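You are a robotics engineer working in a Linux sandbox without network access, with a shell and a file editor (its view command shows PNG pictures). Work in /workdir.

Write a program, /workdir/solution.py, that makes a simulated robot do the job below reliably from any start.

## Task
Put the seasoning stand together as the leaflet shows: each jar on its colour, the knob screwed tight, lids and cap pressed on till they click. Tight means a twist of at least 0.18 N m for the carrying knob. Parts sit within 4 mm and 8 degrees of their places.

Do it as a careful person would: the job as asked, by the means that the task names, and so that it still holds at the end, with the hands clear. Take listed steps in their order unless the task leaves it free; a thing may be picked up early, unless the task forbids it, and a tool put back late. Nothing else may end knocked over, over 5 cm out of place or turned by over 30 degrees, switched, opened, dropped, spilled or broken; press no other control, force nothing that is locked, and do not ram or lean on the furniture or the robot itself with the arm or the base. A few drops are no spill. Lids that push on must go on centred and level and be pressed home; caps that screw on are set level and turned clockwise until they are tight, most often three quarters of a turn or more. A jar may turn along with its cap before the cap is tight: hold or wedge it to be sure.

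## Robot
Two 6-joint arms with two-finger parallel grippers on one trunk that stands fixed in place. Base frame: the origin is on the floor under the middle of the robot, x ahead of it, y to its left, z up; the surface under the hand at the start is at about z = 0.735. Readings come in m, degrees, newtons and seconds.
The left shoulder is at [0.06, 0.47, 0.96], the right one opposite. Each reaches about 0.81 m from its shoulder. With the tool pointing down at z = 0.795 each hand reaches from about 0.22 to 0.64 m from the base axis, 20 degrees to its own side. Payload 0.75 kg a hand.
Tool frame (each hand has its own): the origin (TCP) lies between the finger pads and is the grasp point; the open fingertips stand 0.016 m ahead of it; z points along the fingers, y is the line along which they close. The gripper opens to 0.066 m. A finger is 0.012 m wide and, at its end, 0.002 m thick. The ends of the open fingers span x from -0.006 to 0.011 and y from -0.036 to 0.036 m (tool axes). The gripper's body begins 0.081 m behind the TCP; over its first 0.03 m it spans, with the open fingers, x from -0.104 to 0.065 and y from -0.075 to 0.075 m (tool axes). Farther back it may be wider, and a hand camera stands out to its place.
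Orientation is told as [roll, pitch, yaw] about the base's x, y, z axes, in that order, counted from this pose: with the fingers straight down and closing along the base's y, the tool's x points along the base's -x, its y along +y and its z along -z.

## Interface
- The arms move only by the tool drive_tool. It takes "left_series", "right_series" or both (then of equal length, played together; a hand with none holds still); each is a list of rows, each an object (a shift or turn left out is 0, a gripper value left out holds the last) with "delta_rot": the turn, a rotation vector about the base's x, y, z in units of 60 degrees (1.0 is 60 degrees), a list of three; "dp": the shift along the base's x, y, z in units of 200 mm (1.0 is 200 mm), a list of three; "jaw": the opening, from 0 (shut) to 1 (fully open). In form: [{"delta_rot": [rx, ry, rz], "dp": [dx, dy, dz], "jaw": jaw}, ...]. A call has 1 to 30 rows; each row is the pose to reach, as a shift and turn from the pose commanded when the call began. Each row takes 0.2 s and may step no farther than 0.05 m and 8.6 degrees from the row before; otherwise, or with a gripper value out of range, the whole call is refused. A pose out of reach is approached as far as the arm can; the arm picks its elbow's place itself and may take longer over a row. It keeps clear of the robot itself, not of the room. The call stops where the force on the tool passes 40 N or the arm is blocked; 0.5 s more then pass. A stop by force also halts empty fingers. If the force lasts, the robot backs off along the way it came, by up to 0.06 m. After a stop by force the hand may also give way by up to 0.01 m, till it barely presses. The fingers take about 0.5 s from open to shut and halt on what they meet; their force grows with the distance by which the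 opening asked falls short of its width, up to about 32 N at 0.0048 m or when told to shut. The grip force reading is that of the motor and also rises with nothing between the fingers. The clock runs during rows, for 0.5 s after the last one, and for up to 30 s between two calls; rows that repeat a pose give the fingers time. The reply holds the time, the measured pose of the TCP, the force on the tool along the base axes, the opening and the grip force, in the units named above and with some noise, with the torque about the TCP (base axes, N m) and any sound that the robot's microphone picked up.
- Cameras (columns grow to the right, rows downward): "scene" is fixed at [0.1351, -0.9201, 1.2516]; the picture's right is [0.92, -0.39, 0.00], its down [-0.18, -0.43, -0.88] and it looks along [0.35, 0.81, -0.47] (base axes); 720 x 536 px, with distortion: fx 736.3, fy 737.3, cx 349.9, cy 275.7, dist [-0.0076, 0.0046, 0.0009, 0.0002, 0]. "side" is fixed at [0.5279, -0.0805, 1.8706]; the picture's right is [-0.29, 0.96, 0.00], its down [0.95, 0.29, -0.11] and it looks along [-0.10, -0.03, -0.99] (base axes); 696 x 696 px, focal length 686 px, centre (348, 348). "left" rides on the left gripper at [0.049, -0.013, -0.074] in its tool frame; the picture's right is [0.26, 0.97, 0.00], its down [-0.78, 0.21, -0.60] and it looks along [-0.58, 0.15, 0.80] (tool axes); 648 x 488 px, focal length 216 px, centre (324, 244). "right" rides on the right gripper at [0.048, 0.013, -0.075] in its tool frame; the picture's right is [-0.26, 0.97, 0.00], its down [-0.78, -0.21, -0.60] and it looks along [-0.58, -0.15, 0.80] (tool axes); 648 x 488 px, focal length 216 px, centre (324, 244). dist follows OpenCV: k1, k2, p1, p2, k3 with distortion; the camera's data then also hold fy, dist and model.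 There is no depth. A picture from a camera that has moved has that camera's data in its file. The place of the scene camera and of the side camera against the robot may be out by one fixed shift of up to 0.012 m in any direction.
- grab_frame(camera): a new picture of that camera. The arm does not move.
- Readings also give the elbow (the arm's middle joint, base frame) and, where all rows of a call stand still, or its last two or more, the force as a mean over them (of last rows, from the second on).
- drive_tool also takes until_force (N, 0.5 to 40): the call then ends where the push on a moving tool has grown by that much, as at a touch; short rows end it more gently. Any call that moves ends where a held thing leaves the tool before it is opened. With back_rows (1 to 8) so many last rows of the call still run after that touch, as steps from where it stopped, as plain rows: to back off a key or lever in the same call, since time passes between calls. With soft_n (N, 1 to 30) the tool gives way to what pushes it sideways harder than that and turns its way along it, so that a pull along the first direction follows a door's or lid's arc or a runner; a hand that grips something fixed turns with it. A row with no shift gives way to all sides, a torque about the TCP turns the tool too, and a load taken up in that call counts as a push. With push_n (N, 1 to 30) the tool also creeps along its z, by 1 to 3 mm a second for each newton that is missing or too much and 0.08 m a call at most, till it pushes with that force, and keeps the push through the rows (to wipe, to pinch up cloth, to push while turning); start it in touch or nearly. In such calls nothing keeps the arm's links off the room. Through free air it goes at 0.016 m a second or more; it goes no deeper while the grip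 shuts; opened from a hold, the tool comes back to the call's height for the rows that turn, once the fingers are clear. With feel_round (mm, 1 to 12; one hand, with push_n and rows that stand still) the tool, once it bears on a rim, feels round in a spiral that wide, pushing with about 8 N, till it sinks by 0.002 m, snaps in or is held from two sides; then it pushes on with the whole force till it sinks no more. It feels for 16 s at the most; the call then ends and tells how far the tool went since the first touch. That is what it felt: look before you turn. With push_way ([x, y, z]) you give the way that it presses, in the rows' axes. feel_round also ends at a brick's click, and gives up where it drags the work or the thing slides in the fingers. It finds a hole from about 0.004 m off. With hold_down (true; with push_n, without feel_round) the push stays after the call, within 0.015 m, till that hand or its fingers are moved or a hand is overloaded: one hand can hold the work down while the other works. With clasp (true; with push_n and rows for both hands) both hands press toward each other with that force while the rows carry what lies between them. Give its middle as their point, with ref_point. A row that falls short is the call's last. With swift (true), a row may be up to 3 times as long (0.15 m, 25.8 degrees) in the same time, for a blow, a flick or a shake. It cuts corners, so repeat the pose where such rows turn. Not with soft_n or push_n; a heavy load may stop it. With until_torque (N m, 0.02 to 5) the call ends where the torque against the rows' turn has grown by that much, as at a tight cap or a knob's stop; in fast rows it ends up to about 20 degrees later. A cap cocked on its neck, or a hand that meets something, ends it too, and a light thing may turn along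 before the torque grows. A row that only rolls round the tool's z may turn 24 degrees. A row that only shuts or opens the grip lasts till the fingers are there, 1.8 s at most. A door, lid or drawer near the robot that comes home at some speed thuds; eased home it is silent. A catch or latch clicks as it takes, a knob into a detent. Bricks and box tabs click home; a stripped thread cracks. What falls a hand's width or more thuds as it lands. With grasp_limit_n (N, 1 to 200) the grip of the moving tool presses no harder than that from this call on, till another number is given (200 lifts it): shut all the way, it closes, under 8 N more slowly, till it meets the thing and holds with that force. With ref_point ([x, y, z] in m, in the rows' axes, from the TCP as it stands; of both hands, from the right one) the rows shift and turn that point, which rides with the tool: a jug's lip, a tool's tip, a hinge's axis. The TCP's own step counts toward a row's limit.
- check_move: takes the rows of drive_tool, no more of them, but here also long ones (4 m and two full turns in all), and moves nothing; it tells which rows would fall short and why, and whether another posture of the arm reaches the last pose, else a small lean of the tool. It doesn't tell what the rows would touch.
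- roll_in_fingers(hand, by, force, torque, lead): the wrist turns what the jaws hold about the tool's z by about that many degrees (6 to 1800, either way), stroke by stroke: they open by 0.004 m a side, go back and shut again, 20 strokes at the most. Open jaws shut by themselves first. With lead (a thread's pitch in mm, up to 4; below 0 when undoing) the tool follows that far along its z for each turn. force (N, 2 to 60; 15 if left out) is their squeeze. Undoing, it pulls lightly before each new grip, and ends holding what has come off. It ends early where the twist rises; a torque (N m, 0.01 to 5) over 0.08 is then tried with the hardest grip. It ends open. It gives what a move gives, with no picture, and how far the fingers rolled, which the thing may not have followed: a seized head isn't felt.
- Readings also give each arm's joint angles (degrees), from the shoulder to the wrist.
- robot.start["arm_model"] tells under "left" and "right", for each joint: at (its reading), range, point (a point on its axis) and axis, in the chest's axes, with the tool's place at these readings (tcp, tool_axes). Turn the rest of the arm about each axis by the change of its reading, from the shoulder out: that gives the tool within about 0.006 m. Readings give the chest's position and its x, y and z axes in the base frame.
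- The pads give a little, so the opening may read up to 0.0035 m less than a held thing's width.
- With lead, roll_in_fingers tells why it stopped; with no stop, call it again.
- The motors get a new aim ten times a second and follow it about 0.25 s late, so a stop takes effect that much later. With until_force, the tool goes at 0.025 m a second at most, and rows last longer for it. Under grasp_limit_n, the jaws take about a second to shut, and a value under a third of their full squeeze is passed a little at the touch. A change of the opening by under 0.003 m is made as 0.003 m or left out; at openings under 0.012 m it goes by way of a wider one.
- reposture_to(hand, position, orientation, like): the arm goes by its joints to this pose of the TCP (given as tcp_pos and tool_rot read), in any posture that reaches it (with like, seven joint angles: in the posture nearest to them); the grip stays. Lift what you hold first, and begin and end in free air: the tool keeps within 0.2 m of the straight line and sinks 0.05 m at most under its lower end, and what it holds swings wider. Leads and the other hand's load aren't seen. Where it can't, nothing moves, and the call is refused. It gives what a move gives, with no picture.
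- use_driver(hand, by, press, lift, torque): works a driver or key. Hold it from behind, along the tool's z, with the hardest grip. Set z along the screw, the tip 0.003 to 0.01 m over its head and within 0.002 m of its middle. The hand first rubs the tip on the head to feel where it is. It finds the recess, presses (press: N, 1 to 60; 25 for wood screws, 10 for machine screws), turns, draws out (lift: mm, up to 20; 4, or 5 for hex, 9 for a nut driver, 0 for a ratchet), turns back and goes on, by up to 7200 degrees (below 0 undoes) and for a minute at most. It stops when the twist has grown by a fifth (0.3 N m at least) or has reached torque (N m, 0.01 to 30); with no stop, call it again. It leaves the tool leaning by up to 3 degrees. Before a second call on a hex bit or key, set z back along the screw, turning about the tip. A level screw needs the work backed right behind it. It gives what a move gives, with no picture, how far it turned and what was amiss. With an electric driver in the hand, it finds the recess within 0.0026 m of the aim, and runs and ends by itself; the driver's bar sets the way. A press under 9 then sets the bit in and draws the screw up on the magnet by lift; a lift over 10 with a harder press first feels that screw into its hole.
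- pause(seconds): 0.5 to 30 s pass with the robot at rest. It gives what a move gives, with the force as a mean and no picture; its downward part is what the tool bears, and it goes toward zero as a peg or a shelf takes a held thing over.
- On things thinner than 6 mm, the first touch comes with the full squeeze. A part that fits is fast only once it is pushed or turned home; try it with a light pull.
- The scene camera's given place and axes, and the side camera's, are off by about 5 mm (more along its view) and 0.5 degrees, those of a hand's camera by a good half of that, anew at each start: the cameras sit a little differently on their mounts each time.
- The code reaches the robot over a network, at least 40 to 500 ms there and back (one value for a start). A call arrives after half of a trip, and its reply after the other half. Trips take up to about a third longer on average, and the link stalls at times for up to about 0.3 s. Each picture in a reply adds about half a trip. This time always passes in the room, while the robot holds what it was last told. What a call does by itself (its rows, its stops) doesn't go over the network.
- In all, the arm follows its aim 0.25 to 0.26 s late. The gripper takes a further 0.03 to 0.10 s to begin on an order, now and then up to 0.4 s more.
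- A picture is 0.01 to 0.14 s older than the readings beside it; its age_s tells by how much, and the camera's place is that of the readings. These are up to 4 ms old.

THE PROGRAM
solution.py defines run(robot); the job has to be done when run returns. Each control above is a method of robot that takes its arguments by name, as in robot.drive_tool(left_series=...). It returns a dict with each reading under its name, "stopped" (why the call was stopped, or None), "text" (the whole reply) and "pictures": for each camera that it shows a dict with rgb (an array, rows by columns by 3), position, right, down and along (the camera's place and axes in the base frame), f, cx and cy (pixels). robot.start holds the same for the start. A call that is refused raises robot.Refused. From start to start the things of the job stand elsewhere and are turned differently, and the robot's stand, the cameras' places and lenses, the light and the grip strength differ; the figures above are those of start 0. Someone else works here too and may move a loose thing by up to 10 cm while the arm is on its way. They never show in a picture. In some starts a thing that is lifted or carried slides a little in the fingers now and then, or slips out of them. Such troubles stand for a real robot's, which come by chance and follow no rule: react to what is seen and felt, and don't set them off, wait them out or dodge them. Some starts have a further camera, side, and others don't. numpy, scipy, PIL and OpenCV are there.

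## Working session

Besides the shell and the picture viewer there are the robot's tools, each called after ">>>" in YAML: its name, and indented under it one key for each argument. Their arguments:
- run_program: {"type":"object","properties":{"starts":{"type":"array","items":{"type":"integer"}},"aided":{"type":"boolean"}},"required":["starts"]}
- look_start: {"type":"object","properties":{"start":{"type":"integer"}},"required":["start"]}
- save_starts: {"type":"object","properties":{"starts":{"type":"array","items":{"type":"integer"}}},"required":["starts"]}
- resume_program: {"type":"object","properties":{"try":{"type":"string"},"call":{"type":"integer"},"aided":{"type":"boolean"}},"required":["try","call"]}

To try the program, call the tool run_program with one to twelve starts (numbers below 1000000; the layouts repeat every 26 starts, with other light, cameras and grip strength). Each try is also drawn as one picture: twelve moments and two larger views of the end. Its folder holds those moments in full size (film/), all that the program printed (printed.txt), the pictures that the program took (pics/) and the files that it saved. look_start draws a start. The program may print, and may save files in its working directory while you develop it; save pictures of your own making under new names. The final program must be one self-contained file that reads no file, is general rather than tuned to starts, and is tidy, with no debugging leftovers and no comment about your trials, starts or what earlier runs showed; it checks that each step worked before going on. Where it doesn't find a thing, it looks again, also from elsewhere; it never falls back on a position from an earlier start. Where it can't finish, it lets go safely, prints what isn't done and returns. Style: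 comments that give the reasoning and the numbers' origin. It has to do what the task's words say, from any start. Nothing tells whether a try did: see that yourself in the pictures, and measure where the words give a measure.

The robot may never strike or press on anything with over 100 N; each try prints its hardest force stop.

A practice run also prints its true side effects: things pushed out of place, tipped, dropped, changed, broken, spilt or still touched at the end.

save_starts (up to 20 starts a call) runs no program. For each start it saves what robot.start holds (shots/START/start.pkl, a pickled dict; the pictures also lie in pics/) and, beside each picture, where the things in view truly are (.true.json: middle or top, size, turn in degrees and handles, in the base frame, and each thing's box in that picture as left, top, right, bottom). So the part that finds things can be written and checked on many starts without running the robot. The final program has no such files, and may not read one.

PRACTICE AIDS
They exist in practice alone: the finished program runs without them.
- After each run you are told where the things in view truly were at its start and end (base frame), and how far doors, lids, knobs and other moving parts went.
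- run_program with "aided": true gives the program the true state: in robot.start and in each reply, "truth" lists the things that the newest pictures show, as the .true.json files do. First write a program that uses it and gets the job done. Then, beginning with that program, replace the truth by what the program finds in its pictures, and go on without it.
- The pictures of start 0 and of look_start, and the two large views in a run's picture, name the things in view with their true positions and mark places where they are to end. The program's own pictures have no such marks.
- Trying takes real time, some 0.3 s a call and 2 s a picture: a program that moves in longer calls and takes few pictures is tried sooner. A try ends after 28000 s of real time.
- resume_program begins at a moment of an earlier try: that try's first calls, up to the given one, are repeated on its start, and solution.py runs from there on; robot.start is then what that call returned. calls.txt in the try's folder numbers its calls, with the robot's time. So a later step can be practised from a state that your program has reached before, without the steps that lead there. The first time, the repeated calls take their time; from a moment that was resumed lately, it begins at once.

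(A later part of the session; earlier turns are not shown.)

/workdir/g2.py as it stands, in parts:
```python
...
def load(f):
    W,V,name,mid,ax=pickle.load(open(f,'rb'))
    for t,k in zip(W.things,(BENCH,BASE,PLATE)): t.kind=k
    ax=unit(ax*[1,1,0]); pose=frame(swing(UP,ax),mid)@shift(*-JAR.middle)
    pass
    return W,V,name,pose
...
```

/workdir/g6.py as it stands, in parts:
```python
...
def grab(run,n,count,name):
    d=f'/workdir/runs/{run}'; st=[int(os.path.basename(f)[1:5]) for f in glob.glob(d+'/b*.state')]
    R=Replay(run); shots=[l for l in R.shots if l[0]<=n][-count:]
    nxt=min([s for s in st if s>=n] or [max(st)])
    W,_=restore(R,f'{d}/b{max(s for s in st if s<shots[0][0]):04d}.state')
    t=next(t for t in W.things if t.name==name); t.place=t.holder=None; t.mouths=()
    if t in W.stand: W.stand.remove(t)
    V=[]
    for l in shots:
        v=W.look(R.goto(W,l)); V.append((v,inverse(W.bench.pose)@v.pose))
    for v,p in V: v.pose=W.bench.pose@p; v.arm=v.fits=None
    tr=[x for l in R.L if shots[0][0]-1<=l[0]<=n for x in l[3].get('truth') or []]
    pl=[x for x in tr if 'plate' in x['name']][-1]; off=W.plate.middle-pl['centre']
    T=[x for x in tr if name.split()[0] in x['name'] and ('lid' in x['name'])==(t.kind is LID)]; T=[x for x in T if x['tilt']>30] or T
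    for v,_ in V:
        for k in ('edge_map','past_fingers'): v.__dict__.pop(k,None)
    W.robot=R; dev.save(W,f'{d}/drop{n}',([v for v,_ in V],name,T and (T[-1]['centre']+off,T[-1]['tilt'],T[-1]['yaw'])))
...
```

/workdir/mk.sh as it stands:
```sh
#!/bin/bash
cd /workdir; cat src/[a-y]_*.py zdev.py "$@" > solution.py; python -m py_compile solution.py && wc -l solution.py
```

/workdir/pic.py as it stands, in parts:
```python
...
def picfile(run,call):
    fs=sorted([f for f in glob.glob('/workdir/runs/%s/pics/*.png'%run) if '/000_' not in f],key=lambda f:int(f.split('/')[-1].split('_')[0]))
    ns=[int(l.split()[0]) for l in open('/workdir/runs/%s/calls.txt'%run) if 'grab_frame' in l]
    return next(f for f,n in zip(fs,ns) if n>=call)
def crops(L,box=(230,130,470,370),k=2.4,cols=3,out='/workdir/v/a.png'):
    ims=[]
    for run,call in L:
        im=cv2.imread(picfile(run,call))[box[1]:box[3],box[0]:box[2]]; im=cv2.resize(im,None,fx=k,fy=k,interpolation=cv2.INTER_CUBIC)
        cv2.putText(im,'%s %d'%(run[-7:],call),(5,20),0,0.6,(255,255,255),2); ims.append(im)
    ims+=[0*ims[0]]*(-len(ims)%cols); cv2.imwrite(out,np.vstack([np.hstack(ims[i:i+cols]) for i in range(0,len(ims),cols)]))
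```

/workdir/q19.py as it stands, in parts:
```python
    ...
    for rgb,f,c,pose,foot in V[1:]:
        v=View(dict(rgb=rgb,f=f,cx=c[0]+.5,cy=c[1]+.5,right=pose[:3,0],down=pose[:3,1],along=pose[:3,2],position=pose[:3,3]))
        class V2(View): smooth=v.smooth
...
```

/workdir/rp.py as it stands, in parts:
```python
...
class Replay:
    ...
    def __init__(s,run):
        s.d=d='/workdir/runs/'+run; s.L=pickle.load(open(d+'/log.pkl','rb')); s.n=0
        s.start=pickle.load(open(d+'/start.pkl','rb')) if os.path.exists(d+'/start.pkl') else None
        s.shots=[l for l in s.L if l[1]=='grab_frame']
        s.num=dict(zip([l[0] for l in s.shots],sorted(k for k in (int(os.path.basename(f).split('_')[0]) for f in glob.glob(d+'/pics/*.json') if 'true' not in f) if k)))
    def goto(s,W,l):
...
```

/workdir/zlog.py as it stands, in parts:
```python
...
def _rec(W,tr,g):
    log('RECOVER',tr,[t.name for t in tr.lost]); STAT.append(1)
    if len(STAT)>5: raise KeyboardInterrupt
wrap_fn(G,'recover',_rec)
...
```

```bash
cd /workdir && grep -c "get round the spoon" runs/023_*/log.txt; diff <(sed '/development harness/,$d' runs/022_start152/solution.py) solution.py | grep -v "^[<>] *$" | head -330 | cut -c1-170
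```

```text
runs/023_start175/log.txt:0
runs/023_start176/log.txt:0
runs/023_start178/log.txt:0
runs/023_start180/log.txt:0
runs/023_start183/log.txt:0
runs/023_start186/log.txt:0
runs/023_start188/log.txt:0
runs/023_start189/log.txt:0
runs/023_start191/log.txt:0
runs/023_start193/log.txt:0
runs/023_start195/log.txt:0
runs/023_start198/log.txt:0
0a1,6
> """Puts the seasoning stand together in the leaflet's order.
> The arms' readings are degrees off and the parts have about a millimetre of play. So everything is measured with the hand
> cameras, by fitting the parts' edges, and one filter keeps track of both the arms' errors and the parts' poses. Each
> step is checked by sight, by the fingers' width, by its click or by its twist, and is planned anew if it went wrong.
> """
303c309
< NECK = Lathe([(25, 55), (25, 58), (23.7, 60), (23.7, 70)], [(23.7, 70)])
---
> NECK = Lathe([(25, 55), (25, 59), (23, 62), (23, 69.5)], [(23, 69.5)])
1244,1245c1250,1252
<     PLATE: grips_of(PLATE, [((x, y, 4), bearing, 42.5, 0) for x in (-35, 35) for y in (-103.7, 103.7)
<                             for bearing in (0, 180)], range(-45, 46, 5)),
---
>     # If it has fallen flat on the mat, only the very fingertips can take it.
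>     PLATE: grips_of(PLATE, [((x, y, z), bearing, 42.5, cost) for x in (-35, 35) for y in (-103.7, 103.7)
>                             for bearing in (0, 180) for z, cost in ((4, 0), (8, 5))], range(-45, 46, 5)),
1862a1870
>         The neck is faint, so the contents are first fitted closely in each picture.
1865,1870d1872
<         def neck(pose):
<             outlines, shown = np.array([outline_scores(view, [(NECK, pose)], np.eye(4)[None], 60, [(JAR.seen[0], pose)])
<                                         for view in self.views])[..., 0].T
<             weights = self.colour(pose[None])[1][:, 0] * shown * (outlines != 0)
<             return outlines @ weights / (weights.sum() + 0.1)
1873,1874c1875,1883
<         other = pose @ frame(rot_y(np.pi), [0, 0, self.kind.seen[0].profile[:, 1].sum()])
<         return max(pose, other, key=neck if self.kind is JAR else lambda pose: -pose[0, 2])
---
>         body, middle = self.kind.seen[0], apply(pose, self.kind.middle)
>         flip, votes = frame(rot_y(np.pi), [0, 0, body.profile[:, 1].sum()]), -pose[0, 2]
>         if self.kind is JAR:
>             cov, votes = spread(np.array([3, 3, 7]) * MM, 3 * DEG, pose[:3, :3]), 0
>             for view, weight in zip(self.views, self.colour(pose[None])[1][:, 0]):
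>                 fitted = fit(view, [(body, pose)], view.covers(), cov, middle, self.world.rng).motion @ pose
>                 for sign, end in ((1, fitted), (-1, fitted @ flip)):
>                     votes += sign * weight * np.prod(outline_scores(view, [(NECK, end)], np.eye(4)[None], 60, [(body, end)]))
>         return pose if votes >= 0 else pose @ flip
2234,2235d2242
```

```bash
cd /workdir && cat runs/024_start202/pics/997_left.json; echo; cat > pl.py <<'E'
"list pictures of a run: call, camera, camera position; python pl.py RUN lo hi [cols] [scale] makes a montage"
import sys,glob,json,cv2,numpy as np,os
d='/workdir/runs/'+sys.argv[1]
fs=sorted((f for f in glob.glob(d+'/pics/*.json') if 'true' not in f),key=lambda f:int(os.path.basename(f).split('_')[0]))
T={int(l.split()[0]):l.split()[1] for l in open(d+'/calls.txt')}
sel=eval(sys.argv[2])
fs=[f for f in fs if (lambda n:(sel[0]<=n<=sel[1]) if isinstance(sel,tuple) else n in sel)(int(os.path.basename(f).split('_')[0]))]
if len(sys.argv)==3:
    for f in fs:
        j=json.load(open(f)); n=int(os.path.basename(f).split('_')[0]); print(os.path.basename(f)[:-5],T.get(n),(np.array(j['position'])*1000).round(),np.round(j['along'],2))
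else:
    n=int(sys.argv[3]); ims=[]
    for f in fs:
        im=cv2.imread(f[:-5]+'.png')
        if len(sys.argv)>4:
            x0,y0,x1,y1=eval(sys.argv[4]); im=cv2.resize(im[y0:y1,x0:x1],None,fx=2,fy=2,interpolation=cv2.INTER_CUBIC)
        cv2.putText(im,os.path.basename(f)[:-5],(5,22),0,0.8,(255,255,255),2); ims.append(im)
    ims+=[0*ims[0]]*(-len(ims)%n)
    M=np.vstack([np.hstack(ims[i:i+n]) for i in range(0,len(ims),n)]); k=min(1,1800/M.shape[1],1800/M.shape[0])
    cv2.imwrite('/workdir/v/a.png',cv2.resize(M,None,fx=k,fy=k,interpolation=cv2.INTER_AREA))
E
python pl.py 024_start202 "(700,900)"
```

```text
{"position": [0.5019, 0.1889, 0.927], "right": [0.3412, 0.9392, -0.0389], "down": [0.5267, -0.1567, 0.8355], "along": [0.7786, -0.3055, -0.5481], "f": 216.4, "cx": 324.0, "cy": 244.0, "age_s": 0.028}
701_right 1122.6 [ 554. -188.  835.] [ 0.73  0.52 -0.46]
703_right 1124.7 [ 563. -180.  817.] [ 0.73  0.51 -0.46]
706_right 1127.5 [ 563. -179.  840.] [ 0.72  0.52 -0.46]
708_right 1129.6 [ 376. -166.  916.] [ 0.75  0.45 -0.48]
712_right 1134.7 [ 372. -166.  901.] [ 0.76  0.45 -0.46]
717_right 1145.2 [ 373. -167.  892.] [ 0.76  0.45 -0.47]
726_right 1157.0 [ 364. -174.  936.] [ 0.76  0.46 -0.46]
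729_left 1160.5 [430. 216. 919.] [ 0.13 -0.78 -0.61]
731_left 1162.7 [434. 215. 894.] [ 0.13 -0.8  -0.58]
733_left 1169.3 [434. 208. 870.] [ 0.11 -0.81 -0.57]
736_left 1171.6 [432. 208. 895.] [ 0.12 -0.81 -0.57]
738_left 1181.7 [387.   3. 933.] [ 0.23 -0.81 -0.53]
742_left 1184.8 [386.   4. 924.] [ 0.24 -0.81 -0.53]
747_left 1191.5 [388.   9. 914.] [ 0.23 -0.8  -0.55]
753_left 1197.8 [388.  15. 929.] [ 0.23 -0.83 -0.51]
756_right 1202.5 [ 399. -130.  935.] [ 0.    0.72 -0.69]
758_right 1204.7 [ 384. -107.  912.] [ 0.15  0.61 -0.78]
760_right 1206.8 [ 390. -102.  898.] [ 0.18  0.58 -0.79]
769_right 1215.2 [361. -91. 933.] [ 0.3   0.51 -0.81]
771_right 1217.8 [348. -99. 906.] [ 0.46  0.52 -0.72]
773_right 1222.4 [ 346. -100.  892.] [ 0.54  0.5  -0.67]
783_right 1234.1 [317. -77. 908.] [ 0.39  0.5  -0.77]
785_right 1236.0 [ 258. -150.  999.] [ 0.44  0.43 -0.79]
787_right 1238.3 [ 341. -150.  994.] [ 0.55  0.39 -0.74]
790_left 1271.1 [356.  97. 997.] [ 0.61 -0.5  -0.61]
792_left 1273.7 [ 252.   90. 1011.] [ 0.49 -0.52 -0.7 ]
795_right 1286.0 [ 231. -201.  956.] [ 0.44  0.35 -0.83]
797_right 1287.9 [ 237. -163.  961.] [ 0.42  0.39 -0.82]
799_right 1289.4 [ 238. -120.  961.] [ 0.4   0.41 -0.82]
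801_right 1290.9 [ 354. -170. 1008.] [ 0.6   0.37 -0.71]
803_right 1292.5 [ 479. -193.  992.] [ 0.75  0.31 -0.58]
805_right 1297.7 [ 491. -315. 1001.] [ 0.75  0.11 -0.65]
807_right 1300.2 [ 514. -438. 1007.] [ 0.68 -0.12 -0.72]
809_right 1301.9 [ 409. -447. 1018.] [ 0.63 -0.13 -0.77]
811_right 1303.2 [ 407. -309. 1015.] [ 0.62  0.11 -0.77]
813_right 1305.0 [ 288. -445. 1021.] [ 0.57 -0.12 -0.81]
815_right 1306.3 [ 289. -333. 1027.] [ 0.56  0.14 -0.82]
817_right 1308.0 [ 276. -221. 1019.] [ 0.54  0.35 -0.77]
819_right 1309.8 [ 271.  -91. 1011.] [ 0.47  0.51 -0.72]
821_right 1314.1 [ 232.  -96. 1017.] [ 0.41  0.49 -0.77]
823_right 1316.0 [ 235. -228. 1022.] [ 0.46  0.34 -0.82]
825_right 1317.8 [ 227. -368. 1022.] [ 0.56  0.13 -0.82]
828_right 1321.2 [ 234. -493. 1021.] [ 0.52 -0.24 -0.82]
831_left 1332.0 [ 353.  143. 1012.] [ 0.6  -0.4  -0.69]
833_left 1333.8 [ 362.  270. 1017.] [ 0.63 -0.2  -0.75]
835_left 1335.3 [471. 241. 995.] [ 0.74 -0.21 -0.64]
837_left 1337.2 [469. 126. 973.] [ 0.76 -0.42 -0.5 ]
839_left 1338.8 [ 276.  197. 1014.] [ 0.53 -0.38 -0.75]
841_left 1340.5 [ 324.  316. 1021.] [ 0.58 -0.14 -0.8 ]
843_left 1343.7 [ 237.  299. 1022.] [ 0.55 -0.28 -0.79]
845_left 1346.7 [ 225.  172. 1016.] [ 0.46 -0.47 -0.75]
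847_left 1348.1 [305. 174. 921.] [ 0.88 -0.12 -0.46]
849_left 1349.8 [389. 211. 960.] [ 0.56 -0.21 -0.8 ]
851_left 1351.2 [321. 255. 926.] [ 0.83 -0.05 -0.55]
854_left 1353.9 [430. 393. 920.] [ 0.09 -0.79 -0.61]
856_left 1355.0 [434. 389. 893.] [ 0.12 -0.77 -0.63]
858_left 1356.6 [433. 386. 871.] [ 0.12 -0.79 -0.6 ]
861_left 1360.9 [434. 386. 895.] [ 0.12 -0.8  -0.59]
863_left 1368.7 [382.   3. 938.] [ 0.26 -0.79 -0.55]
868_left 1376.7 [374.   7. 928.] [ 0.27 -0.8  -0.54]
872_left 1380.5 [372.   7. 928.] [ 0.27 -0.8  -0.54]
876_left 1386.8 [372.   7. 928.] [ 0.27 -0.8  -0.54]
880_left 1392.9 [365.   6. 916.] [ 0.26 -0.77 -0.58]
886_left 1401.5 [360.   7. 922.] [ 0.23 -0.71 -0.67]
889_right 1405.8 [366. -95. 955.] [ 0.29  0.45 -0.84]
891_right 1412.2 [365. -95. 925.] [ 0.32  0.43 -0.85]
893_right 1416.6 [368. -96. 903.] [ 0.34  0.39 -0.86]
```

```bash
cd /workdir && python pl.py 024_start202 "(738,787)" 4 "(130,40,520,340)"
```

```text
(no output)
```

View /workdir/v/a.png

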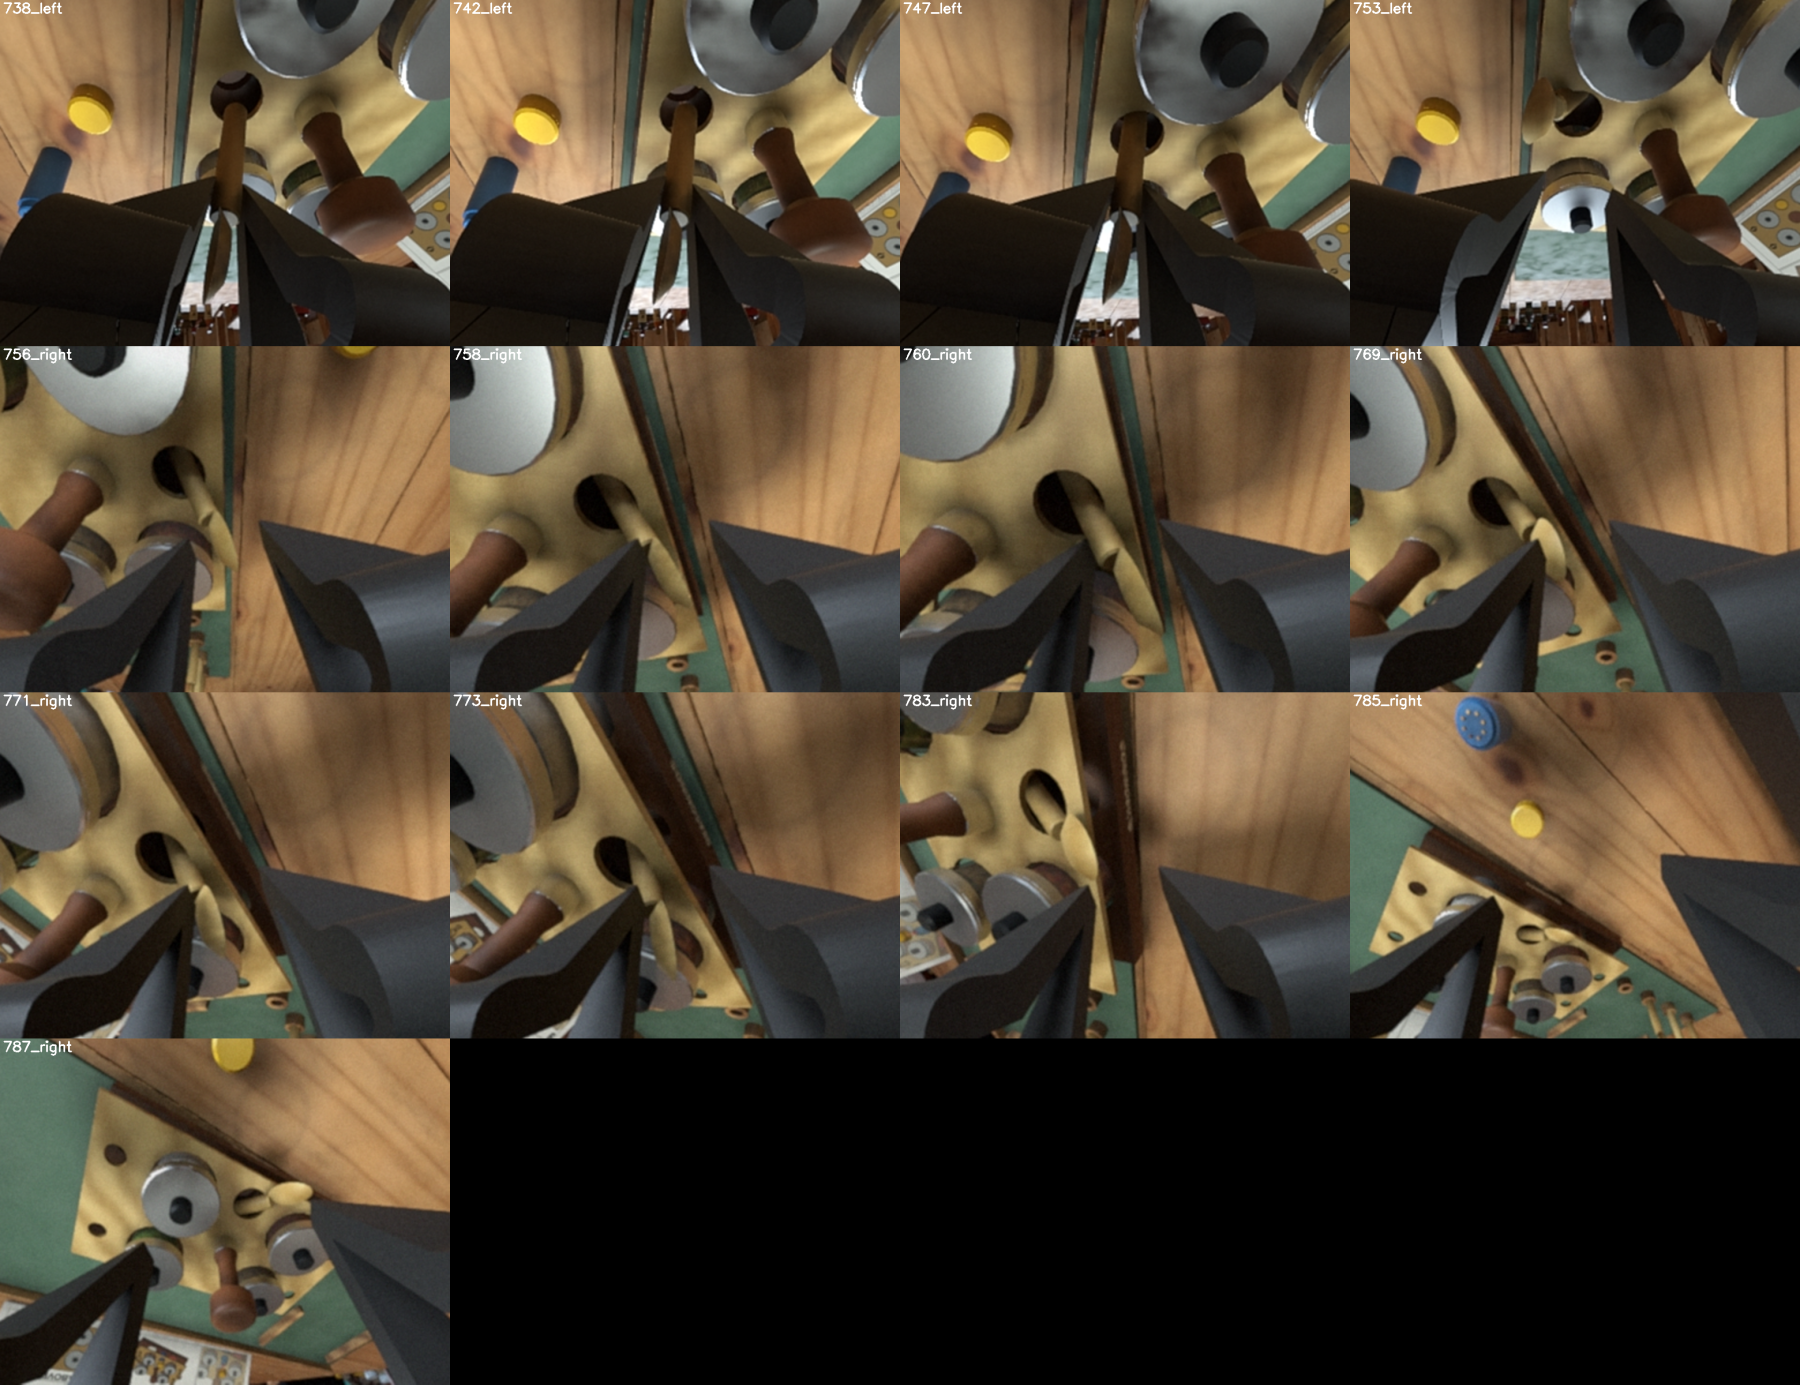

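```bash
cd /workdir && for r in 022_start152 022_start155 022_start159 021_start131 021_start150; do echo == $r; grep -E "TAKE spoon|DONE spoon" runs/$r/log.txt | sed -E 's/ +/ /g; s/\. / /g; s/\.\]/]/g; s/\[ /[/g' | cut -c1-150; done; python pl.py 022_start152 "(600,800)" | grep right | head -30
```

```text
== 022_start152
644 TAKE spoon 1(z1.0): left at[0 0 63] pitch 18 q[-34 36 87 -20 51 67] op 28 cost 5.4 to [438 -56 757] z1.0
669 DONE spoon 1 foot [-45 0.4 10.9] tilt [-10.8 0.7] yaw -1.1 | base foot [-3.5 1.3 0 ] tilt [0 0] yaw -0.9 TRUE d[-5 4 -1] tilt 10 yaw -92.0
669 TAKE spoon 1(z1.0): right at[0 0 63] pitch 9 q[51 39 77 -5 50 -35] op 28 cost 2.5 to [515 -166 758] z1.0
705 DONE spoon 1 foot [35.9 -108 10 ] tilt [0 -0.2] yaw -0.6 | base foot [-4.3 1.9 0 ] tilt [0 0] yaw -0.9 TRUE d[-2 3 -1] tilt 0 yaw -91.0
705 TAKE spoon 2(z1.0): left at[0 0 63] pitch 18 q[-28 31 96 -23 49 77] op 28 cost 5.4 to [436 -56 757] z1.0
732 DONE spoon 2 foot [-45.2 0.2 11 ] tilt [-11.1 0.4] yaw -0.7 | base foot [-3.5 1.2 0 ] tilt [0 0] yaw -0.7 TRUE d[-5 3 -1] tilt 11 yaw -92.0
732 TAKE spoon 2(z1.0): right at[0 0 63] pitch 9 q[50 39 77 -4 50 -36] op 28 cost 2.4 to [446 -165 758] z1.0
761 DONE spoon 2 foot [-34.8 -107.7 9.8] tilt [-0.5 -0.3] yaw 0.4 | base foot [-3.6 1.3 0 ] tilt [0 0] yaw -0.9 TRUE d[-3 2 -1] tilt 0 yaw -91.0
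761 TAKE spoon 4(z1.0): left at[0 0 63] pitch 18 q[-13 23 111 -26 43 79] op 28 cost 3.4 to [521 50 758] z1.0
798 DONE spoon 4 foot [35.5 107.9 10.1] tilt [0.3 -0.3] yaw -0.2 | base foot [-3.4 0.7 0 ] tilt [0 0] yaw -0.8 TRUE d[-5 4 -1] tilt 0 yaw -91.0
798 TAKE spoon 3(z1.0): left at[0 0 63] pitch 9 q[-24 28 99 -12 53 72] op 28 cost 2.4 to [451 50 758] z1.0
844 DONE spoon 3 foot [-34.1 108.2 10 ] tilt [-0 -0.2] yaw 1.6 | base foot [-3.7 1 0 ] tilt [0 0] yaw -0.8 TRUE d[-5 3 -1] tilt 0 yaw -89.0
== 022_start155
634 TAKE spoon 1(z1.0): left at[0 0 63] pitch 18 q[-34 34 89 -22 47 70] op 28 cost 5.5 to [437 -56 757] z1.0
657 DONE spoon 1 foot [-44.9 0.4 11.2] tilt [-11.9 -0.5] yaw 2.3 | base foot [0.3 -0.5 0 ] tilt [0 0] yaw 0.6 TRUE d[0 -2 -1] tilt 12 yaw -91.0
657 TAKE spoon 1(z1.0): right at[0 0 63] pitch 0 q[53 42 71 -12 59 -35] op 28 cost 2.5 to [518 -163 758] z1.0
702 DONE spoon 1 foot [35.2 -107.5 9.9] tilt [-0.4 -0.2] yaw -0.1 | base foot [-0.3 0.1 0 ] tilt [0 0] yaw 0.1 TRUE d[-0 -2 -1] tilt 0 yaw -90.0
702 TAKE spoon 2(z1.0): left at[0 0 63] pitch 18 q[-27 29 99 -26 45 81] op 28 cost 5.4 to [436 -55 757] z1.0
728 DONE spoon 2 foot [-45.1 0.1 11.3] tilt [-11.3 0.1] yaw -1.8 | base foot [0.1 -0.2 0 ] tilt [0 0] yaw 0.5 TRUE d[-0 -1 -1] tilt 11 yaw -90.0
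728 TAKE spoon 2(z1.0): right at[0 0 63] pitch 9 q[50 39 78 -5 48 -36] op 28 cost 2.4 to [448 -163 758] z1.0
770 DONE spoon 2 foot [-35.3 -107.6 9.7] tilt [-0.3 -0.6] yaw -0.2 | base foot [0.1 -0.2 0 ] tilt [0 0] yaw 0.1 TRUE d[0 -2 -1] tilt 0 yaw -90.0
770 TAKE spoon 3(z1.0): left at[0 0 63] pitch 18 q[-20 26 105 -27 45 89] op 28 cost 3.3 to [517 53 758] z1.0
810 DONE spoon 3 foot [35.2 108.2 9.8] tilt [-0 0.3] yaw -0.4 | base foot [0 -0.8 0 ] tilt [0 0] yaw 0.3 TRUE d[0 -1 0] tilt 0 yaw -90.0
810 TAKE spoon 4(z1.0): left at[0 0 63] pitch 9 q[-17 24 106 -10 49 79] op 28 cost 2.4 to [447 52 758] z1.0
848 DONE spoon 4 foot [-34.4 108.2 9.8] tilt [-0.4 0.4] yaw 0.1 | base foot [-0.1 -1.2 0 ] tilt [0 0] yaw 0.1 TRUE d[-0 -0 -1] tilt 0 yaw -89.0
== 022_start159
565 TAKE spoon 1(z1.0): left at[0 0 63] pitch 18 q[-35 34 89 -21 47 63] op 28 cost 5.5 to [435 -58 757] z1.0
591 DONE spoon 1 foot [-42 -1.9 12 ] tilt [-15.3 2.3] yaw -6.7 | base foot [0.8 1.7 0 ] tilt [0 0] yaw -0.3 TRUE d[2 4 -1] tilt 15 yaw -91.0
591 TAKE spoon 1(z1.0): right at[0 0 63] pitch 0 q[54 43 70 -14 59 -29] op 28 cost 2.6 to [514 -167 758] z1.0
639 DONE spoon 1 foot [36 -107.8 9.9] tilt [-0.1 -0.4] yaw 0.5 | base foot [0.3 2.2 0 ] tilt [0 0] yaw -0.4 TRUE d[4 4 -1] tilt 0 yaw -90.0
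639 TAKE spoon 2(z1.0): left at[0 0 63] pitch 18 q[-28 30 99 -25 45 74] op 28 cost 5.4 to [434 -57 757] z1.0
668 DONE spoon 2 foot [-44.3 -0.1 11.4] tilt [-12.2 0.2] yaw -1.1 | base foot [0.8 2.1 0 ] tilt [0 0] yaw -0.4 TRUE d[2 3 -1] tilt 12 yaw -91.0
668 TAKE spoon 2(z1.0): right at[0 0 63] pitch 0 q[52 43 70 -9 59 -38] op 28 cost 2.4 to [444 -165 758] z1.0
703 DONE spoon 2 foot [-34.2 -108.1 10 ] tilt [-0.1 -0.1] yaw 0.1 | base foot [0.5 2 0 ] tilt [0 0] yaw -0.5 TRUE d[4 2 -1] tilt 0 yaw -90.0
703 TAKE spoon 3(z1.0): left at[0 0 63] pitch 18 q[-21 26 104 -22 46 78] op 28 cost 3.2 to [517 50 758] z1.0
742 DONE spoon 3 foot [35 108.2 10.2] tilt [-0.1 -0.3] yaw -0.3 | base foot [0.3 0.8 0 ] tilt [0 0] yaw -0.4 TRUE d[1 5 -1] tilt 0 yaw -91.0
742 TAKE spoon 4(z1.0): left at[0 0 63] pitch 9 q[-17 24 107 -13 47 77] op 28 cost 2.4 to [448 49 758] z1.0
783 DONE spoon 4 foot [-34.2 108 10 ] tilt [-0.5 0.1] yaw 2.2 | base foot [0.6 1.3 0 ] tilt [0 0] yaw -0.4 TRUE d[1 6 0] tilt 1 yaw -91.0
== 021_start131
584 TAKE spoon 1(z1.0): left at[0 0 63] pitch 18 q[-35 34 89 -21 48 67] op 28 cost 5.4 to [431 -54 757] z1.0
611 DONE spoon 1 foot [-43.1 -0.9 11.6] tilt [-14.2 1.3] yaw -3.9 | base foot [-3.4 0.8 0 ] tilt [0 0] yaw -0.6 TRUE d[2 0 -1] tilt 14 yaw -91.0
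611 TAKE spoon 1(z1.0): right at[0 0 63] pitch 0 q[55 43 70 -16 59 -24] op 28 cost 2.5 to [510 -164 758] z1.0
656 DONE spoon 1 foot [35.4 -107.9 10.1] tilt [-0.1 0.2] yaw 0.4 | base foot [-4.3 1.7 0 ] tilt [0 0] yaw -0.7 TRUE d[4 -0 -1] tilt 0 yaw -90.0
656 TAKE spoon 2(z1.0): left at[0 0 63] pitch 18 q[-28 30 98 -22 46 74] op 28 cost 5.3 to [430 -53 757] z1.0
683 DONE spoon 2 foot [-45.2 0.3 10.9] tilt [-11.2 0.4] yaw -0.6 | base foot [-3.3 1.1 0 ] tilt [0 0] yaw -0.6 TRUE d[1 1 -1] tilt 11 yaw -91.0
683 TAKE spoon 2(z1.0): right at[0 0 63] pitch 9 q[52 39 78 -6 49 -36] op 28 cost 2.4 to [440 -162 758] z1.0
718 DONE spoon 2 foot [-34.8 -107.8 10.1] tilt [0.1 0.2] yaw -0.4 | base foot [-3.6 1.3 0 ] tilt [0 0] yaw -0.8 TRUE d[3 -0 -1] tilt 0 yaw -91.0
718 TAKE spoon 3(z1.0): left at[0 0 63] pitch 18 q[-21 26 105 -25 45 84] op 28 cost 3.2 to [513 53 758] z1.0
754 DONE spoon 3 foot [34.4 108 9.9] tilt [0.2 0.2] yaw -0.3 | base foot [-3.9 0.6 0 ] tilt [0 0] yaw -0.6 TRUE d[2 1 0] tilt 1 yaw -91.0
754 TAKE spoon 4(z1.0): left at[0 0 63] pitch 9 q[-17 24 107 -12 48 79] op 28 cost 2.4 to [443 53 758] z1.0
801 DONE spoon 4 foot [-35.1 107.7 9.6] tilt [-0.4 0.8] yaw -1.1 | base foot [-3.6 0.9 0 ] tilt [0 0] yaw -0.6 TRUE d[1 1 -1] tilt 0 yaw -91.0
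== 021_start150
584 TAKE spoon 1(z1.0): left at[0 0 63] pitch 18 q[-36 35 88 -17 48 68] op 28 cost 5.5 to [430 -60 757] z1.0
606 DONE spoon 1 foot [-44.2 -0.8 11.2] tilt [-14.4 1.4] yaw -4.0 | base foot [-9.1 -4.8 0 ] tilt [0 0] yaw -0.3 TRUE d[-3 -1 -1] tilt 14 yaw -91.0
606 TAKE spoon 1(z1.0): right at[0 0 63] pitch 0 q[53 42 73 -15 60 -25] op 28 cost 2.6 to [511 -167 758] z1.0
649 DONE spoon 1 foot [34.7 -108.4 10.1] tilt [-0.2 0 ] yaw 0.2 | base foot [-9.8 -4.1 0 ] tilt [0 0] yaw -0.1 TRUE d[-4 -4 -1] tilt 0 yaw -90.0
649 TAKE spoon 2(z1.0): left at[0 0 63] pitch 18 q[-29 30 98 -21 46 79] op 28 cost 5.4 to [430 -58 757] z1.0
677 DONE spoon 2 foot [-41.9 -1.1 11.5] tilt [-16.6 1.7] yaw -1.5 | base foot [-9 -4.6 0 ] tilt [0 0] yaw -0.2 TRUE d[-4 -7 -1] tilt 18 yaw -103.0
677 TAKE spoon 2(z1.0): right at[0 0 63] pitch 0 q[54 42 74 -17 59 -26] op 28 cost 2.5 to [442 -167 758] z1.0
714 DONE spoon 2 foot [-34.9 -108.1 9.9] tilt [-0.1 -0.3] yaw 0.1 | base foot [-9.3 -5.4 0 ] tilt [0 0] yaw -0.3 TRUE d[-3 -2 -1] tilt 0 yaw -90.0
714 TAKE spoon 3(z1.0): left at[0 0 63] pitch 18 q[-22 26 104 -21 46 86] op 28 cost 3.1 to [511 49 758] z1.0
752 DONE spoon 3 foot [35.1 107.9 9.9] tilt [-0.1 -0.1] yaw 2.2 | base foot [-9.7 -5.9 0 ] tilt [0 0] yaw -0.1 TRUE d[-2 -2 -1] tilt 0 yaw -89.0
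752 TAKE spoon 4(z1.0): left at[0 0 63] pitch 9 q[-18 24 106 -9 48 82] op 28 cost 2.4 to [441 47 758] z1.0
787 DONE spoon 4 foot [-33.2 108.1 10 ] tilt [-1.4 -0.1] yaw 2.3 | base foot [-8.9 -5.8 0 ] tilt [0 0] yaw -0.1 TRUE d[-3 -0 -1] tilt 0 yaw -90.0
604_right 907.6 [ 559. -356.  888.] [ 0.66 -0.13 -0.74]
606_right 910.2 [ 557. -357.  862.] [ 0.66 -0.15 -0.74]
608_right 911.2 [ 558. -356.  841.] [ 0.66 -0.16 -0.73]
612_right 915.9 [ 557. -356.  866.] [ 0.66 -0.16 -0.74]
614_right 918.2 [ 462. -135.  940.] [ 0.64  0.27 -0.72]
620_right 926.7 [ 460. -131.  928.] [ 0.64  0.23 -0.73]
624_right 929.7 [ 460. -133.  933.] [ 0.62  0.24 -0.75]
628_right 935.0 [ 461. -133.  931.] [ 0.62  0.24 -0.75]
631_right 937.3 [ 462. -132.  924.] [ 0.62  0.24 -0.75]
640_right 946.4 [ 460. -136.  963.] [ 0.61  0.25 -0.75]
642_right 949.2 [ 569. -247.  873.] [ 0.84  0.06 -0.54]
644_right 951.2 [ 570. -246.  849.] [ 0.84  0.06 -0.54]
646_right 960.1 [ 576. -243.  827.] [ 0.84  0.06 -0.55]
649_right 961.5 [ 578. -243.  853.] [ 0.84  0.07 -0.54]
651_right 962.9 [384. -39. 927.] [ 0.68  0.48 -0.55]
654_right 965.3 [386. -42. 909.] [ 0.69  0.49 -0.54]
657_right 967.9 [386. -42. 902.] [ 0.69  0.48 -0.55]
668_right 981.9 [380. -50. 945.] [ 0.69  0.49 -0.53]
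670_right 986.6 [ 550. -160.  872.] [ 0.79  0.28 -0.54]
672_right 990.7 [ 550. -161.  849.] [ 0.79  0.28 -0.54]
674_right 992.1 [ 557. -158.  826.] [ 0.79  0.28 -0.54]
677_right 994.3 [ 557. -156.  852.] [ 0.79  0.28 -0.54]
679_right 996.2 [ 380. -151.  924.] [ 0.72  0.44 -0.53]
682_right 1001.0 [ 380. -150.  908.] [ 0.72  0.44 -0.53]
685_right 1003.1 [ 381. -149.  900.] [ 0.72  0.44 -0.53]
695_right 1010.0 [ 375. -157.  942.] [ 0.72  0.45 -0.52]
724_right 1047.1 [ 390. -115.  935.] [ 0.32  0.67 -0.67]
726_right 1051.3 [ 391. -114.  912.] [ 0.3   0.69 -0.66]
728_right 1053.0 [ 394. -111.  890.] [ 0.3   0.68 -0.67]
733_right 1062.4 [ 393. -112.  947.] [ 0.31  0.69 -0.66]
```

```bash
cd /workdir && for d in runs/021_* runs/022_*; do echo $(basename $d) $(grep -E "stroke" $d/log.txt | tail -1 | sed -E 's/.*base foot//; s/ +/ /g') "|" $(grep -E "DONE" $d/log.txt | tail -1 | sed -E 's/.*base foot//; s/TRUE.*//; s/ +/ /g'); done; python pl.py 024_start209 "(600,800)" | awk '{print $1,$2,$3,$4,$5,$6}' | tr '\n' ';' | cut -c1-3000
```

```text
021_start131 [-3.5 1.5 0. ] tilt [0. 0.] yaw -0.7 | [-2.9 1.5 0. ] tilt [0. 0.] yaw -0.7
021_start133 [-2.9 -0.4 0. ] tilt [0. 0.] yaw 0.1 | [-3.2 -0. 0. ] tilt [0. 0.] yaw 0.4
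021_start135 [-8.6 -6.3 0. ] tilt [0. 0.] yaw -8.0 | [-8.6 -7.3 0. ] tilt [0. 0.] yaw -8.1
021_start136 [-9.2 -2. 0. ] tilt [0. 0.] yaw -3.7 | [-7.7 -1. 0. ] tilt [0. 0.] yaw -3.8
021_start138 [-27.3 -16.4 0. ] tilt [0. 0.] yaw -2.9 | [-27.7 -18.9 0. ] tilt [0. 0.] yaw -2.8
021_start140 [-13. -7.7 0. ] tilt [0. 0.] yaw 0.1 | [-13.1 -9.2 0. ] tilt [0. 0.] yaw 0.1
021_start141 [-0.6 2.4 0. ] tilt [0. 0.] yaw -1.7 | [-1.4 0.9 0. ] tilt [0. 0.] yaw -1.7
021_start142 [-0.3 -0.9 0. ] tilt [0. 0.] yaw -0.3 | [-1.1 -1.6 0. ] tilt [0. 0.] yaw -0.2
021_start144 [-2.4 -1.8 0. ] tilt [0. 0.] yaw -2.3 | [-2.9 -2. 0. ] tilt [0. 0.] yaw -2.5
021_start146 [-2.7 2.6 0. ] tilt [0. 0.] yaw -2.3 | [-3.4 0.2 0. ] tilt [0. 0.] yaw -2.5
021_start149 [-0.4 1.1 0. ] tilt [0. 0.] yaw 0.5 | [-0.7 0. 0. ] tilt [0. 0.] yaw 0.3
021_start150 [-7.3 -3.8 0. ] tilt [0. 0.] yaw -0.8 | [-8. -4.9 0. ] tilt [0. 0.] yaw -0.2
022_start152 [-3.3 2.2 0. ] tilt [0. 0.] yaw -0.9 | [-4. 0.2 0. ] tilt [0. 0.] yaw -0.8
022_start153 [-3.1 -2.4 0. ] tilt [0. 0.] yaw 1.4 | [-4.6 -3.3 0. ] tilt [0. 0.] yaw 1.5
022_start155 [ 2.2 -1.8 0. ] tilt [0. 0.] yaw -0.4 | [1.2 0.1 0. ] tilt [0. 0.] yaw 0.3
022_start156 [-6. -2.5 0. ] tilt [0. 0.] yaw -2.1 | steps=leaflet(W); assemble(W,steps,_DONE); withdraw(W)
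022_start158 [-5.3 6. 0. ] tilt [0. 0.] yaw -1.3 | [-6.5 5.3 0. ] tilt [0. 0.] yaw -1.4
022_start159 [1.1 2. 0. ] tilt [0. 0.] yaw -0.6 | [1.9 1.6 0. ] tilt [0. 0.] yaw -0.4
022_start161 [-6.7 -4.8 0. ] tilt [0. 0.] yaw -2.9 | [-7.2 -5.9 0. ] tilt [0. 0.] yaw -2.8
022_start163 [-0. 0.2 0. ] tilt [0. 0.] yaw 0.1 | [-1.1 -1.5 0. ] tilt [0. 0.] yaw 0.1
022_start164 [-10.2 -7.2 0. ] tilt [0. 0.] yaw 0.3 | [-12.9 -7.6 0. ] tilt [0. 0.] yaw -0.9
022_start169 [ 1.1 -0.1 0. ] tilt [0. 0.] yaw -0.8 | [-2.2 -3.3 0. ] tilt [0. 0.] yaw -1.2
022_start170 [-6.5 -2.4 0. ] tilt [0. 0.] yaw -1.6 | [-10.3 -2.5 0. ] tilt [0. 0.] yaw -0.5
022_start173 [-4.2 -1.2 0. ] tilt [0. 0.] yaw 1.6 | [-4. -0.6 0. ] tilt [0. 0.] yaw 1.7
600_right 1092.8 [391. -31. 907.] [;608_right 1103.5 [388. -36. 953.] [;610_right 1105.1 [ 558. -157. 856.];612_right 1108.5 [ 557. -153. 839.];614_right 1110.9 [ 564. -148. 817.];621_right 1125.5 [ 564. -148. 845.];623_right 1127.6 [ 377. -157. 917.];627_right 1133.6 [ 379. -155. 900.];629_right 1137.1 [ 380. -155. 893.];638_right 1146.5 [ 374. -160. 938.];641_left 1149.0 [432. 216. 920.] [;643_left 1151.4 [435. 217. 895.] [;645_left 1153.4 [433. 210. 870.] [;649_left 1157.8 [433. 209. 897.] [;651_left 1160.4 [400. 13. 931.] [;654_left 1170.9 [406. 17. 925.] [;658_left 1174.9 [406. 17. 925.] [;663_left 1180.7 [404. 21. 908.] [;669_left 1189.2 [401. 29. 924.] [;672_right 1192.8 [365. -87. 938.] [;674_right 1194.4 [365. -96. 908.] [;676_right 1196.4 [370. -95. 887.] [;681_right 1202.4 [371. -95. 940.] [;683_right 1206.5 [ 504. -206. 956.];687_right 1217.9 [ 501. -201. 950.];690_right 1222.7 [ 503. -200. 941.];694_right 1231.5 [ 503. -203. 915.];697_right 1239.4 [ 502. -202. 913.];701_right 1246.3 [ 503. -202. 906.];705_right 1250.7 [ 503. -202. 949.];708_left 1253.9 [434.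 275. 922.] [;710_left 1256.0 [435. 275. 899.] [;712_left 1259.9 [434. 272. 875.] [;717_left 1266.0 [433. 269. 899.] [;719_left 1268.0 [398. 17. 934.] [;723_left 1273.6 [400. 17. 930.] [;727_left 1277.3 [401. 16. 930.] [;731_left 1280.9 [400. 17. 929.] [;733_left 1282.3 [402. 16. 917.] [;738_left 1288.7 [400. 21. 924.] [;742_right 1299.7 [ 409. -114. 938.];744_right 1301.9 [ 410. -103. 936.];746_right 1303.5 [402. -78. 933.] [;755_right 1316.0 [389. -93. 937.] [;757_right 1317.7 [386. -92. 910.] [;759_right 1319.9 [386. -93. 884.] [;768_right 1329.3 [376. -80. 938.] [;770_right 1330.8 [ 434. -225. 942.];772_right 1332.4 [ 431. -222. 936.];774_right 1337.6 [ 432. -221. 931.];780_right 1347.7 [ 430. -224. 902.];784_right 1351.4 [ 430. -223. 902.];789_right 1357.4 [ 430. -224. 902.];791_right 1364.4 [ 431. -224. 894.];794_right 1367.8 [ 436. -235. 936.];797_left 1373.9 [434. 336. 923.] [;799_left 1376.1 [434. 336. 898.] [;
```

```bash
cd /workdir && python pl.py 024_start209 "(738,794)" 4 "(130,40,520,340)"
```

```text
(no output)
```

View /workdir/v/a.png

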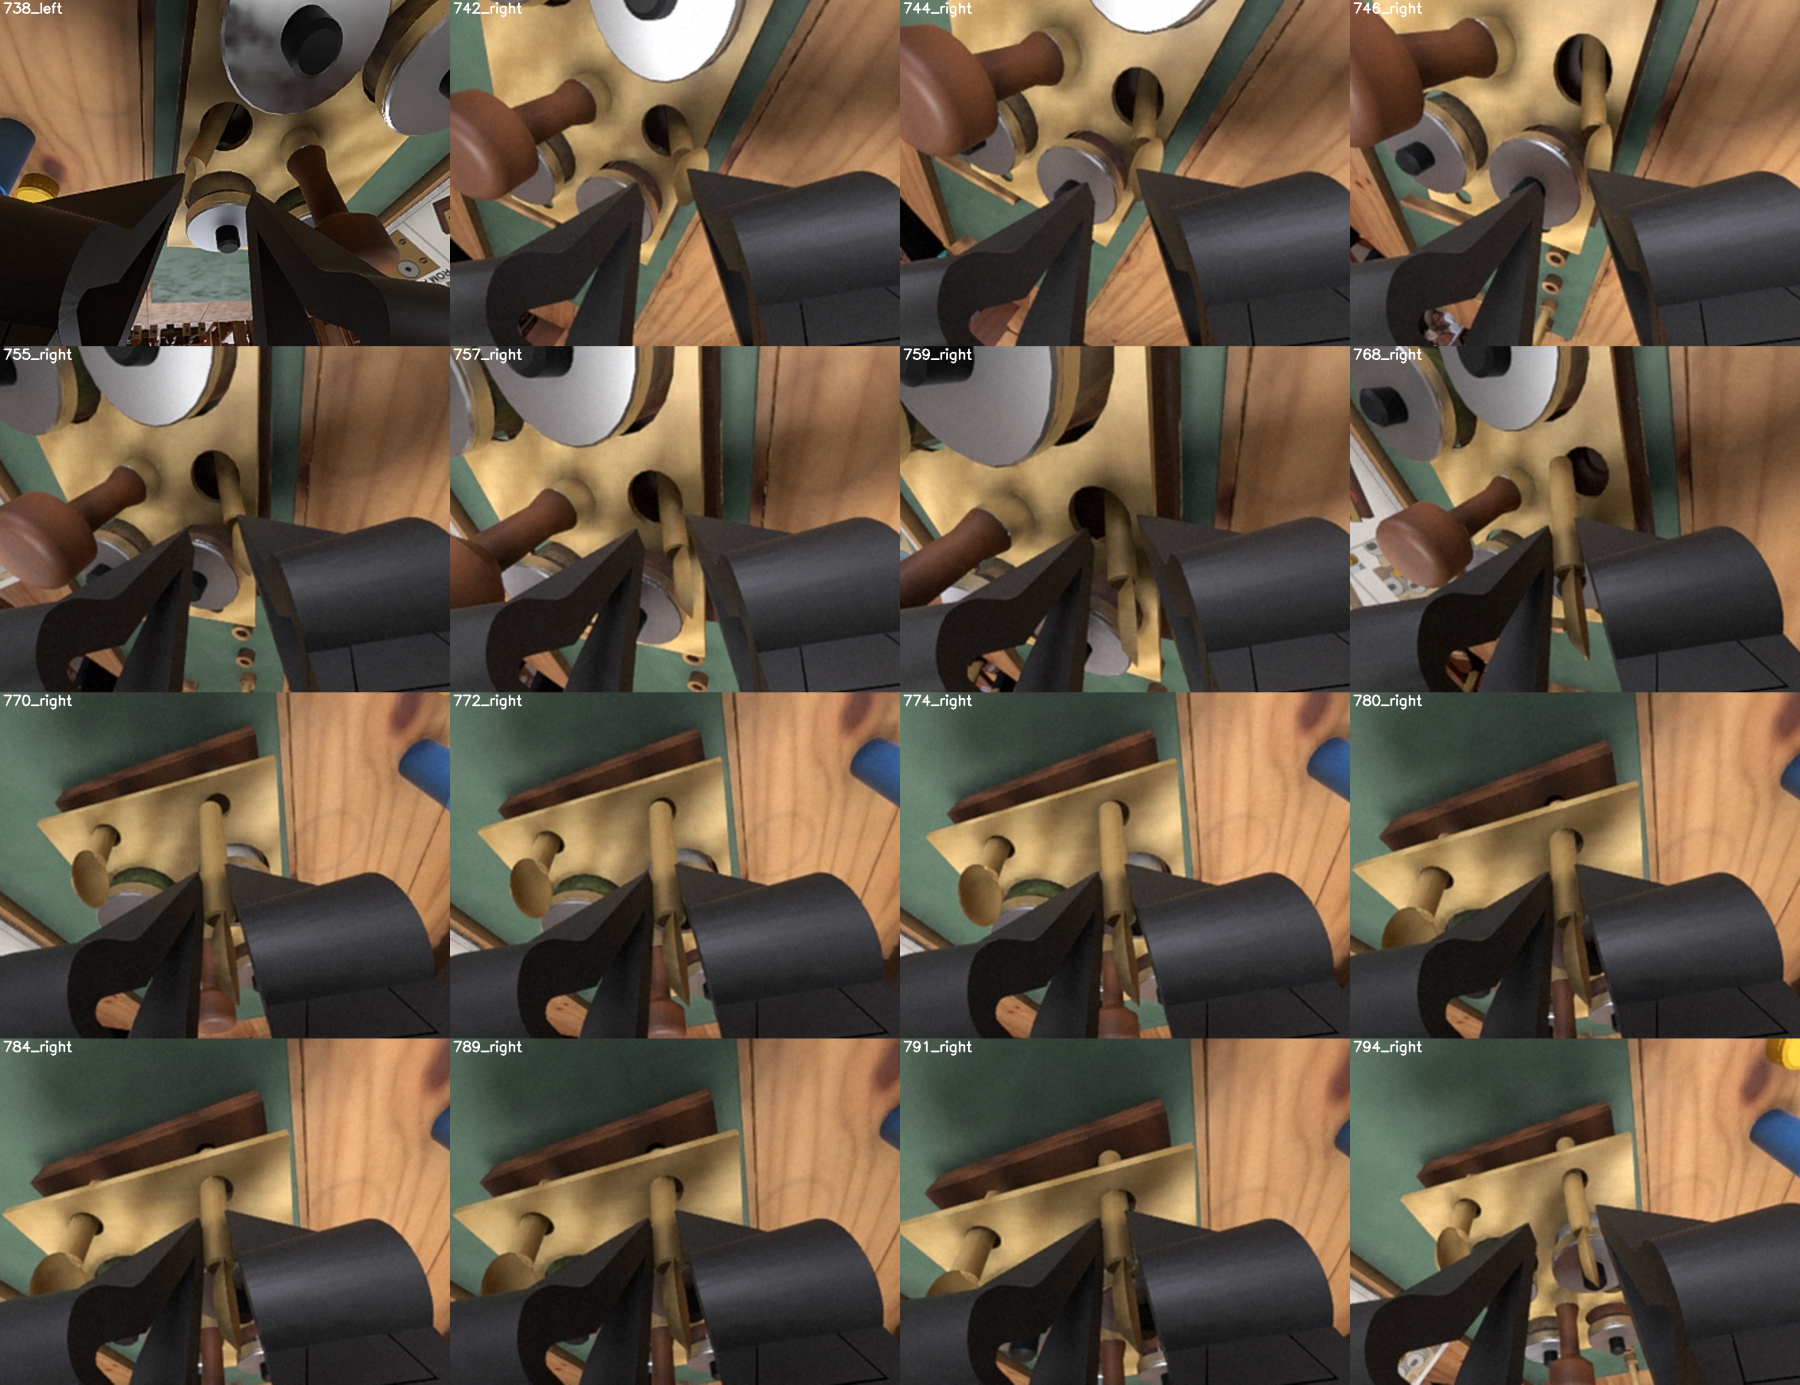

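```bash
cd /workdir && cp solution.py final_024.py && sed -i 's/if len(STAT)>5/if len(STAT)>7/' zlog.py && ./mk.sh zlog.py
```

```text
2358 solution.py
```

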